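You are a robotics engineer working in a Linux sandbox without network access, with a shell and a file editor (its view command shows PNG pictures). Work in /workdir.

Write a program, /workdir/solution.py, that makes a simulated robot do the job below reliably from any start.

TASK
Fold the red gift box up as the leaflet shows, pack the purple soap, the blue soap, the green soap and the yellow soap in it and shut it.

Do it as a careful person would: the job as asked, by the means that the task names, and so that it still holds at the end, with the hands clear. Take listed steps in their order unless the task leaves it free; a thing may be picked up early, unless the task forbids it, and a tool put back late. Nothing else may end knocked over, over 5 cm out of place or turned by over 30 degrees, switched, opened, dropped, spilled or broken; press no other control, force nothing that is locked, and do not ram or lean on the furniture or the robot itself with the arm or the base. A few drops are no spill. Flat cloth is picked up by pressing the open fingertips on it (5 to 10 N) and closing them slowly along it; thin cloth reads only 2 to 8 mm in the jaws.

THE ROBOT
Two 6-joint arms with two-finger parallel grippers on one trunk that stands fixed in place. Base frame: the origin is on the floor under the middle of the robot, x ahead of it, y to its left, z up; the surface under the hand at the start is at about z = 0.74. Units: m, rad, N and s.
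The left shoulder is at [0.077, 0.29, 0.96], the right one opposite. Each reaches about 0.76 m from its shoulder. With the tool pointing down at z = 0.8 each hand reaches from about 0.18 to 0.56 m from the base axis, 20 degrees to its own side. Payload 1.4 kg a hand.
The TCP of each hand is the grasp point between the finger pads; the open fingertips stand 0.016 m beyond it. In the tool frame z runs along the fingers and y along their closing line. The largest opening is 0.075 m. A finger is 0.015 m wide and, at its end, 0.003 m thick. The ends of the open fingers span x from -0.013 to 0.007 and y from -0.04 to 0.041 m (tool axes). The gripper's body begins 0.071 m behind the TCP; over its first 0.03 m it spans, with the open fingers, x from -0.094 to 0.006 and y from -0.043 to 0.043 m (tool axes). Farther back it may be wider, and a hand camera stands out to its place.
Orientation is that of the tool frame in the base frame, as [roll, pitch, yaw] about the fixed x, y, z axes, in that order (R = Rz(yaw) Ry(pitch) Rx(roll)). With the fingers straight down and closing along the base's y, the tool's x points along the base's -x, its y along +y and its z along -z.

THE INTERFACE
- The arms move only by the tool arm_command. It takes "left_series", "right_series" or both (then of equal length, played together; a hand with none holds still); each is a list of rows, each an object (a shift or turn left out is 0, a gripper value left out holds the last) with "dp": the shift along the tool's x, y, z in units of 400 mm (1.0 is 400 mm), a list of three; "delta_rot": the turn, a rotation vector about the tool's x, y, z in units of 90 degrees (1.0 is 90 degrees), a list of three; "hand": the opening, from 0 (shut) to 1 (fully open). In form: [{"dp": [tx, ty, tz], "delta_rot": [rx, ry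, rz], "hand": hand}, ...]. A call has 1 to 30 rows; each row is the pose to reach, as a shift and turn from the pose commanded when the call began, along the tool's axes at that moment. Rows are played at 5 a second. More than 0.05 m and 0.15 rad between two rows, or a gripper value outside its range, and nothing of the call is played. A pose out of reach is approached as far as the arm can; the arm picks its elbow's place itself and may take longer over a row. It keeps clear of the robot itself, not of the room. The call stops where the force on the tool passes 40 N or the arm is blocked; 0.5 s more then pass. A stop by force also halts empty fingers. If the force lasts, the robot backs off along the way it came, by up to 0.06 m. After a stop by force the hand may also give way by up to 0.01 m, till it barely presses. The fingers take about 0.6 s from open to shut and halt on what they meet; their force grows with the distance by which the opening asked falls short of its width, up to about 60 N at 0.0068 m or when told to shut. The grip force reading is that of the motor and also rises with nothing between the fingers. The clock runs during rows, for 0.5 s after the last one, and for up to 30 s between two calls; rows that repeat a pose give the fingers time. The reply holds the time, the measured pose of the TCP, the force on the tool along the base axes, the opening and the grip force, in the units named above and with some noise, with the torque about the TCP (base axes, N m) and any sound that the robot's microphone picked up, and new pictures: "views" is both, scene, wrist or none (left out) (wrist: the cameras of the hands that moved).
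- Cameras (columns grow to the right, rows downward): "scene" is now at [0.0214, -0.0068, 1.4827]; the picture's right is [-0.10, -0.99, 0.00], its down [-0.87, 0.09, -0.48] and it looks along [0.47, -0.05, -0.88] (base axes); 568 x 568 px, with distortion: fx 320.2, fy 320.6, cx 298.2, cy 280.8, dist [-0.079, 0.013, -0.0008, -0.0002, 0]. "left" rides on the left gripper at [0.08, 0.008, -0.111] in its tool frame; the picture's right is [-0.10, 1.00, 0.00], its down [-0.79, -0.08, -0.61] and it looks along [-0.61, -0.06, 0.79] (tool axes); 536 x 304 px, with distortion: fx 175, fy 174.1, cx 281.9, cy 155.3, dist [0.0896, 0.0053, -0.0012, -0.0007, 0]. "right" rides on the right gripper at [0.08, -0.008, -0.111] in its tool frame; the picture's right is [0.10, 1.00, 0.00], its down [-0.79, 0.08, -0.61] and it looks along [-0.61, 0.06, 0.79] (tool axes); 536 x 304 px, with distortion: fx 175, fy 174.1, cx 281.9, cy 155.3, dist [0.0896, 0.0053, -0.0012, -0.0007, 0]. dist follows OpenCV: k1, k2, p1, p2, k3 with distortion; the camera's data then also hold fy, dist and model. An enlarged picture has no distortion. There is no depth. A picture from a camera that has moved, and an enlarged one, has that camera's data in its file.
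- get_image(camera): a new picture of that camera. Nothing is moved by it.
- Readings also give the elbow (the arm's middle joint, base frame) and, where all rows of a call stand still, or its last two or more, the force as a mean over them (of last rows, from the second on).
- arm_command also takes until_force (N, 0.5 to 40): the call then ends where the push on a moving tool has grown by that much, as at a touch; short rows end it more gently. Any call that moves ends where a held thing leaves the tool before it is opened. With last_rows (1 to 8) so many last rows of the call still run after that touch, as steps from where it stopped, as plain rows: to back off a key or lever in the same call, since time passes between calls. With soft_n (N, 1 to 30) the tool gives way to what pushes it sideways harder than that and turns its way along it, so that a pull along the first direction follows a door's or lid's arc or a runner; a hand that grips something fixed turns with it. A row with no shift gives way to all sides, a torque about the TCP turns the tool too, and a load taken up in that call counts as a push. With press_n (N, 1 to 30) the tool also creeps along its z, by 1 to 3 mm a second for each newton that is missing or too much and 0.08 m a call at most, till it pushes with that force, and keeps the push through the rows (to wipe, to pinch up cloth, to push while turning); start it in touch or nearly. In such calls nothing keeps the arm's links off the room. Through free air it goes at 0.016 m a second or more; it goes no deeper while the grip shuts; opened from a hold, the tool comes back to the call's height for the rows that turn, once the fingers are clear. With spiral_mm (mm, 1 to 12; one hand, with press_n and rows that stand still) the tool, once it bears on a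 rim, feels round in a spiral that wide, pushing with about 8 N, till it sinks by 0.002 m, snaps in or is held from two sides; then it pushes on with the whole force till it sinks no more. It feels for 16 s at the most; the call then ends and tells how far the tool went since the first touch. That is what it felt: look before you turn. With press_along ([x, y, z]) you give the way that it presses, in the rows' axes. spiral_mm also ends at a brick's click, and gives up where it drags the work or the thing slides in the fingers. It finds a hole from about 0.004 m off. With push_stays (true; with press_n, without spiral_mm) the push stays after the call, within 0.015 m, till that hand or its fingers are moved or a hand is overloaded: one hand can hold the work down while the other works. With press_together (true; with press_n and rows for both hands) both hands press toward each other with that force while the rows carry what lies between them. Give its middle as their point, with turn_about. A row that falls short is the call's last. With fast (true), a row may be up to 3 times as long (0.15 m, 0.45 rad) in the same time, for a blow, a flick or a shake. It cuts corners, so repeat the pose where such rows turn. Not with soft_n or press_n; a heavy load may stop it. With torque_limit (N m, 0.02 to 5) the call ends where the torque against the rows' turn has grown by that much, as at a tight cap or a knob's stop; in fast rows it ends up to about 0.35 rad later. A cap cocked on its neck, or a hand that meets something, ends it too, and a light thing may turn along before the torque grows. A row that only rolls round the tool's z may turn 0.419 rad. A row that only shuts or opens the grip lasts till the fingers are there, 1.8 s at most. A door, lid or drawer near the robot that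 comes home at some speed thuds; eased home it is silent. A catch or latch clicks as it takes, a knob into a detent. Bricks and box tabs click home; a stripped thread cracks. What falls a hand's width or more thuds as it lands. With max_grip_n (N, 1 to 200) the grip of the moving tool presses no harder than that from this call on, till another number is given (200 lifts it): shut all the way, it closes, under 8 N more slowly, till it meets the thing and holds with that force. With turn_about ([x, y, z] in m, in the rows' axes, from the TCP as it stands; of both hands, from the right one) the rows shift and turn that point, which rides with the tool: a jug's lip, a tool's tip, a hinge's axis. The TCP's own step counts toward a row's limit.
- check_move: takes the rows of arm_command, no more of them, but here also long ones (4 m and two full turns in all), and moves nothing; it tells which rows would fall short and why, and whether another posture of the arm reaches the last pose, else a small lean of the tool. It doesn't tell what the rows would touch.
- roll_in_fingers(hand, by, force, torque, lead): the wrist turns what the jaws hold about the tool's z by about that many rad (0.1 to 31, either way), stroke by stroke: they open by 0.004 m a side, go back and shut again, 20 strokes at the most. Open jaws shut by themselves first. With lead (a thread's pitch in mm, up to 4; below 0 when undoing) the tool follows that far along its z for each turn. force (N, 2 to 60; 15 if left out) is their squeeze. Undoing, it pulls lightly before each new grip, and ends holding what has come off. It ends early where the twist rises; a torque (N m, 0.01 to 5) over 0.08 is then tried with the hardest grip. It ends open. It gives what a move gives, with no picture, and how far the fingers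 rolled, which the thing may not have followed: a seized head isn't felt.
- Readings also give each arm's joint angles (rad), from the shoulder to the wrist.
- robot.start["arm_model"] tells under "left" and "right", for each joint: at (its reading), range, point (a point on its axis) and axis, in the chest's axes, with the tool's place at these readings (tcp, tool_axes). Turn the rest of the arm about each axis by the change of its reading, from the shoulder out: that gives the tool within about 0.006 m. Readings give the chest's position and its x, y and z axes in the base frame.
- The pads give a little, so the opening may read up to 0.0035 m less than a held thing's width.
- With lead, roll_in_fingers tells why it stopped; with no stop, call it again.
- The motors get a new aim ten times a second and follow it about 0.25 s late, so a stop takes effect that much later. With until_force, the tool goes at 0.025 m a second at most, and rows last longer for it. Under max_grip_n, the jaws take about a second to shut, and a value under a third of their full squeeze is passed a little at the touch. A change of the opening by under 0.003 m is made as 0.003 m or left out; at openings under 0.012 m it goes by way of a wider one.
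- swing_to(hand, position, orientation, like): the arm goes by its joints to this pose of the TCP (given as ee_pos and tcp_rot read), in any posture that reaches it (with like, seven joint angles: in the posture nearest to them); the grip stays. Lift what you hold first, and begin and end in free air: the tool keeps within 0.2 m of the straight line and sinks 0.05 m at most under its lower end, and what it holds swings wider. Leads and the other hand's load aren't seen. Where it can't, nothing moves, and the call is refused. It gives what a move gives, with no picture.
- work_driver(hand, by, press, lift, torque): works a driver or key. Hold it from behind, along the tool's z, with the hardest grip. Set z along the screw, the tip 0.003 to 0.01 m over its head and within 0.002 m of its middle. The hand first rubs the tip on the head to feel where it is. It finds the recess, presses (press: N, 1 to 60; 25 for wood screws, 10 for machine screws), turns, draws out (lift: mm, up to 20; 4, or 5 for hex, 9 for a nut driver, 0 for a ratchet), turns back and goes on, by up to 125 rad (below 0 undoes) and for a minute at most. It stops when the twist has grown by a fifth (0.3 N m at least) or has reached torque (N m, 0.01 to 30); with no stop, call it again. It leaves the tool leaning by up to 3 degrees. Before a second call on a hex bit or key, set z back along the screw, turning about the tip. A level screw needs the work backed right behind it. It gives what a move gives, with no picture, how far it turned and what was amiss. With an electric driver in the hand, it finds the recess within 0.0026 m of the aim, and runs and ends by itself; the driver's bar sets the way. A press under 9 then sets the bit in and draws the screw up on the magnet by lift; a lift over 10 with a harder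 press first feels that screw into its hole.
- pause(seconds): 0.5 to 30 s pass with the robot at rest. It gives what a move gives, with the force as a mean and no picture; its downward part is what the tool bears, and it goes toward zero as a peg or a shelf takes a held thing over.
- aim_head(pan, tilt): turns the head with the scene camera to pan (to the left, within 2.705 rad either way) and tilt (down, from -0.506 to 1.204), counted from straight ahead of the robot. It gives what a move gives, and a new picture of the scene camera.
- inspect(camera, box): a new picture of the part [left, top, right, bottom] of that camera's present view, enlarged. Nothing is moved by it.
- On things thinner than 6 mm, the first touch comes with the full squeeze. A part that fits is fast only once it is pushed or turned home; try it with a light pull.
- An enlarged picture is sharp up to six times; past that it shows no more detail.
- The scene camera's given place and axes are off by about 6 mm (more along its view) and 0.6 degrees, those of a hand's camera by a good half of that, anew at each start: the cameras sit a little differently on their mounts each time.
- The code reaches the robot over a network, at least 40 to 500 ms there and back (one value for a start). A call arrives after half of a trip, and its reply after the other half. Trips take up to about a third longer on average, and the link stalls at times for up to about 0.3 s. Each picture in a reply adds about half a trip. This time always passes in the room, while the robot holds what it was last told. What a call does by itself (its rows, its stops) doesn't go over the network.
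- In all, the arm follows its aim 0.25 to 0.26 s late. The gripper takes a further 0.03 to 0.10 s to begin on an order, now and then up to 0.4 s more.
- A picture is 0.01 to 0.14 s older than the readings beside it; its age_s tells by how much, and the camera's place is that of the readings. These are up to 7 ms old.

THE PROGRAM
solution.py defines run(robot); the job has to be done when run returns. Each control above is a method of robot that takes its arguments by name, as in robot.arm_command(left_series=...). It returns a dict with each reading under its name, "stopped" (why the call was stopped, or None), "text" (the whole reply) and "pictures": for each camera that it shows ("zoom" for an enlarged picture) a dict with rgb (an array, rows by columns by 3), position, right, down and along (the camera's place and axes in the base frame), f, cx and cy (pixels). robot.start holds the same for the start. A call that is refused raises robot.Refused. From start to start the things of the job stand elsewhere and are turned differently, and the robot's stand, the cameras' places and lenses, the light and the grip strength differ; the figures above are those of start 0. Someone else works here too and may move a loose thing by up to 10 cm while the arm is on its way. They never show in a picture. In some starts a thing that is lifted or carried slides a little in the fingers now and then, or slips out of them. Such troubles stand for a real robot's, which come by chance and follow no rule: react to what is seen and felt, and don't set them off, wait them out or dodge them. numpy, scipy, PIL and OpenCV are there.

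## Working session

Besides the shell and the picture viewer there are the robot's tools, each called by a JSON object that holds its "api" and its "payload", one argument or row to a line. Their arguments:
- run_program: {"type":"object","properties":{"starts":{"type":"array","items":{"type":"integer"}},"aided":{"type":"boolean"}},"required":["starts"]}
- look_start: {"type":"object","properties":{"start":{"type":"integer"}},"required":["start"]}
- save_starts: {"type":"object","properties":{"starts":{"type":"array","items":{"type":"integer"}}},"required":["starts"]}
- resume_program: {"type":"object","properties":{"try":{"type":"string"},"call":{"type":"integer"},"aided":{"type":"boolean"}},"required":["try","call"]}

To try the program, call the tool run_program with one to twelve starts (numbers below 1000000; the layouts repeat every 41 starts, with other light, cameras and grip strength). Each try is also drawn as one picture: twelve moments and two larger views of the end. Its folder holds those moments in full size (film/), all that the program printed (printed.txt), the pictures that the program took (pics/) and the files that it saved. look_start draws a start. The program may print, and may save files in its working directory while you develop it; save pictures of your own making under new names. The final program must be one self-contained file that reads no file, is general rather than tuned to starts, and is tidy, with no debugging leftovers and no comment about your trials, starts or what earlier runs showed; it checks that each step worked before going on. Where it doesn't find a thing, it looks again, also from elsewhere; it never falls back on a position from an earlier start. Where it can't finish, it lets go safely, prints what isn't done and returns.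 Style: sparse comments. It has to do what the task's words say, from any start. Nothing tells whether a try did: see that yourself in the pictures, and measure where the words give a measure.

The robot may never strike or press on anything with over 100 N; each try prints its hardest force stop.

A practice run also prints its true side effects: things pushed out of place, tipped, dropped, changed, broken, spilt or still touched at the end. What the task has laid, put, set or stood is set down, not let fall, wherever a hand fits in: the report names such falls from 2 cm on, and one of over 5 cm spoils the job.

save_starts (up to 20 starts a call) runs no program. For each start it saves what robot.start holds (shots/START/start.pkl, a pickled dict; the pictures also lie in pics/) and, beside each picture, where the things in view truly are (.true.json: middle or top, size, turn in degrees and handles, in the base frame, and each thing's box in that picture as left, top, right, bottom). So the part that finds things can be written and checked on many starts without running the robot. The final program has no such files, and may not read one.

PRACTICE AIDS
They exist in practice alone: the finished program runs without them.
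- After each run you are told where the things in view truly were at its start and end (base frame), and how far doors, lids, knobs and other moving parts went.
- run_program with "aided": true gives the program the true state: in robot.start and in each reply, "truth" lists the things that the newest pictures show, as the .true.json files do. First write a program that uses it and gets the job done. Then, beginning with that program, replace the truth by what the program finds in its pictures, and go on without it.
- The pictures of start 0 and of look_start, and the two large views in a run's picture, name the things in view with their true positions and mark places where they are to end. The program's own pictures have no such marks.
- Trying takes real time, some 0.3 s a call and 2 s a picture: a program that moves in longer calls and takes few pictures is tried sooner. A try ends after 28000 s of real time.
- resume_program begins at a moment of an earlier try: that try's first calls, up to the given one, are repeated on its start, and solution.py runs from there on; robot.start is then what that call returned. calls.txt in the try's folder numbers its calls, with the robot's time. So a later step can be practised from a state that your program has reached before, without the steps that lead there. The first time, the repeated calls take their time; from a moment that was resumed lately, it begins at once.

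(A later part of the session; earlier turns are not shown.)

```bash
cd /workdir && ls && ls runs | tail -5 && wc -l src/*.py dev/x*.py solution.py && cat dev/p12.py
```

```text
__pycache__
ck.pkl
dev
mk.sh
pics
runs
shots
solution.py
src
start0
053_start26
054_start26
055_start26
056_start26
057_start26
    83 src/a_math.py
   130 src/b_arm.py
    79 src/c_box.py
    87 src/d_room.py
    50 src/e_camera.py
   196 src/f_see.py
   132 src/g_rig.py
    85 dev/x0.py
   104 dev/x1.py
   546 dev/x2.py
  1496 solution.py
  2988 total
def run(robot):
    b=Dev(robot); b.see(); print(soaps_now(b)); shut(b)
```

{"api": "resume_program", "payload": {
  "try": "057_start26",
  "call": 503,
  "aided": true
}}

```text
start 26: the program ran to its end; ended at 1022 s after 69 calls; force stops 0; side effects: gift box lid is still touched; picture: runs/058_start26/film.png
truly, at the start (base frame, m): red gift box middle [0.345, 0.168, 0.741], turned 169.0 degrees; soap middle [0.288, 0.456, 0.75], turned -57.0 degrees; red gift box inside top [0.345, 0.166, 0.743], turned 169.0 degrees; soap middle [0.395, 0.471, 0.75], turned 144.0 degrees; soap middle [0.395, 0.575, 0.75], turned -58.0 degrees; soap middle [0.527, 0.494, 0.75], turned -169.0 degrees; red gift box back wall middle [0.325, 0.059, 0.741], turned to -0.0 degrees (shut 90.0, open 0.0); red gift box lid middle [0.305, -0.045, 0.741], turned to 0.0 degrees (shut 90.0, open 0.0); red gift box right back ear middle [0.211, 0.081, 0.741], turned to 0.0 degrees (shut 90.0, open 0.0); red gift box right lid wing middle [0.201, -0.028, 0.741], turned to 0.0 degrees (shut 90.0, open 0.0); red gift box left lid wing middle [0.408, -0.068, 0.741], turned to 0.0 degrees (shut 90.0, open 0.0); red gift box lid flap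 middle [0.286, -0.144, 0.741], turned to 0.0 degrees (shut 90.0, open 0.0); red gift box right side middle [0.231, 0.189, 0.741], turned to 0.0 degrees (shut 90.0, open 0.0); red gift box left back ear middle [0.438, 0.038, 0.741], turned to 0.0 degrees (shut 90.0, open 0.0); red gift box left side middle [0.459, 0.146, 0.741], turned to 0.0 degrees (shut 90.0, open 0.0); red gift box front wall middle [0.366, 0.276, 0.741], turned to -0.0 degrees (shut 90.0, open 0.0)
truly, at the end (base frame, m): red gift box middle [0.36, 0.218, 0.741], turned 174.0 degrees; soap middle [0.325, 0.243, 0.753], turned -7.0 degrees; red gift box inside top [0.36, 0.217, 0.743], turned 174.0 degrees; soap middle [0.4, 0.235, 0.753], turned -6.0 degrees; soap middle [0.318, 0.194, 0.753], turned -17.0 degrees; soap middle [0.398, 0.187, 0.753], turned 180.0 degrees; red gift box lid middle [0.346, 0.091, 0.841], turned to 70.9 degrees (shut 90.0, open 0.0); red gift box back wall middle [0.348, 0.11, 0.75], turned to 21.5 degrees (shut 90.0, open 0.0); red gift box right back ear middle [0.286, 0.139, 0.766], turned to 81.0 degrees (shut 90.0, open 0.0); red gift box lid flap middle [0.349, 0.114, 0.919], turned to 97.1 degrees (shut 90.0, open 0.0); red gift box right lid wing middle [0.263, 0.119, 0.843], turned to 94.9 degrees (shut 90.0, open 0.0); red gift box right side middle [0.269, 0.229, 0.766], turned to 89.2 degrees (shut 90.0, open 0.0); red gift box left side middle [0.452, 0.208, 0.766], turned to 88.8 degrees (shut 90.0, open 0.0); red gift box inner wall middle [0.369, 0.298, 0.766], turned to 94.0 degrees (shut 90.0, open 0.0); red gift box wall top middle [0.369, 0.302, 0.79], turned to 85.1 degrees (shut 90.0, open 0.0); red gift box front wall middle [0.37, 0.305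, 0.766], turned to 89.4 degrees (shut 90.0, open 0.0)
truly, parts that move: red gift box back wall turns from 90 (shut) to 0 (open) degrees: -0 at the start, -0.1 to 39.1 on the way, 21.5 at the end; red gift box lid turns from 90 (shut) to 0 (open) degrees: 0 at the start, 0 to 91.6 on the way, 70.9 at the end; red gift box right back ear turns from 90 (shut) to 0 (open) degrees: 0 at the start, 0 to 131.5 on the way, 81 at the end; red gift box right lid wing turns from 90 (shut) to 0 (open) degrees: 0 at the start, 0 to 106.4 on the way, 94.9 at the end; red gift box left lid wing turns from 90 (shut) to 0 (open) degrees: 0 at the start, 0 to 105.8 on the way, 97.9 at the end; red gift box lid flap turns from 90 (shut) to 0 (open) degrees: 0 at the start, 0 to 97.7 on the way, 97.1 at the end; red gift box right side turns from 90 (shut) to 0 (open) degrees: 0 at the start, 0 to 89.6 on the way, 89.2 at the end; red gift box left back ear turns from 90 (shut) to 0 (open) degrees: 0 at the start, 0 to 80.7 on the way, 80.7 at the end
       504 flap 98 be+ 80 wing+ 94 be- 77 wing- 98 [[0.342, 0.116, 0.741], 172.0, 0] 
[]
507 pin r [ -1.5 191.8   0.2] e [ 2. -1.  4.] [-0. -1. -0.] F [2. 1. 9.] o 0.0
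       511 flap 98 be+ 80 wing+ 94 be- 77 wing- 98 [[0.342, 0.044, 0.741], 173.0, 0] 
18.22623372144388 [57, 56, 56, 56, 62, 61, 58, 58, 60, 63, 36, 37, 38, 40, 41, 47, 52, 48, 47, 52, 69, 77, 72, 60, 51, 47, 40]
pin 6.6380127218250635 [ 0.135 -0.285 -0.949]
513 pin l [ 29.1 -28.6  21.9] e [-9. 12.  7.] [4. 1. 0.] F [ 0. -1. 14.] o 0.0
     517 [16, 20, 98, 94, 98] [[0.342, 0.045, 0.741], 173.0, 0]
     519 [16, 38, 98, 94, 98] [[0.342, 0.045, 0.741], 173.0, 0]
     521 [0, 10, 98, 94, 98] [[0.342, 0.045, 0.741], 173.0, 0]
     523 [0, 10, 97, 94, 98] [[0.342, 0.045, 0.741], 173.0, 0]
     527 [6, 26, 97, 94, 98] [[0.342, 0.045, 0.741], 173.0, 0]
     529 [17, 57, 97, 94, 98] [[0.342, 0.045, 0.741], 173.0, 0]
     531 [20, 89, 97, 95, 98] [[0.342, 0.045, 0.741], 173.0, 0]
     533 [27, 92, 97, 104, 106] [[0.341, 0.045, 0.741], 173.0, 0]
     535 [8, 44, 97, 104, 106] [[0.341, 0.045, 0.741], 173.0, 0]
MARK upright 535
     538 [8, 48, 97, 95, 98] [[0.341, 0.045, 0.741], 173.0, 0]
     540 [10, 64, 97, 95, 98] [[0.341, 0.045, 0.741], 173.0, 0]
     542 [18, 87, 97, 95, 98] [[0.341, 0.045, 0.741], 173.0, 0]
     544 [39, 84, 97, 106, 105] [[0.341, 0.045, 0.741], 173.0, 0]
[12.537]
     546 [50, 64, 97, 95, 98] [[0.347, 0.096, 0.741], 173.0, 0]
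     548 [52, 77, 97, 95, 98] [[0.347, 0.096, 0.741], 173.0, 0]
     550 [57, 81, 97, 95, 98] [[0.348, 0.104, 0.741], 173.0, 0]
     552 [68, 79, 97, 95, 98] [[0.35, 0.125, 0.741], 173.0, 0]
     554 [76, 78, 97, 95, 98] [[0.352, 0.145, 0.741], 173.0, 0]
     556 [82, 80, 97, 95, 98] [[0.354, 0.162, 0.741], 173.0, 0]
     558 [85, 84, 97, 95, 98] [[0.357, 0.177, 0.741], 173.0, 0]
     560 [90, 81, 97, 95, 98] [[0.359, 0.201, 0.741], 173.0, 0]
     562 [94, 77, 97, 95, 98] [[0.36, 0.215, 0.741], 173.0, 0]
     564 [94, 78, 97, 95, 98] [[0.36, 0.215, 0.741], 173.0, 0]
565 pressed r [  0.6 -41.8  46.7] e [2. 2. 1.] [ 0. -0.  0.] F [2. 2. 2.] o 0.0
     566 [94, 78, 97, 95, 98] [[0.36, 0.215, 0.741], 173.0, 0]
MARK down 566
     568 [96, 76, 97, 95, 98] [[0.36, 0.218, 0.741], 174.0, 0]
     570 [96, 74, 97, 95, 98] [[0.36, 0.218, 0.741], 174.0, 0]
     572 [97, 71, 97, 95, 98] [[0.36, 0.218, 0.741], 174.0, 0]
```

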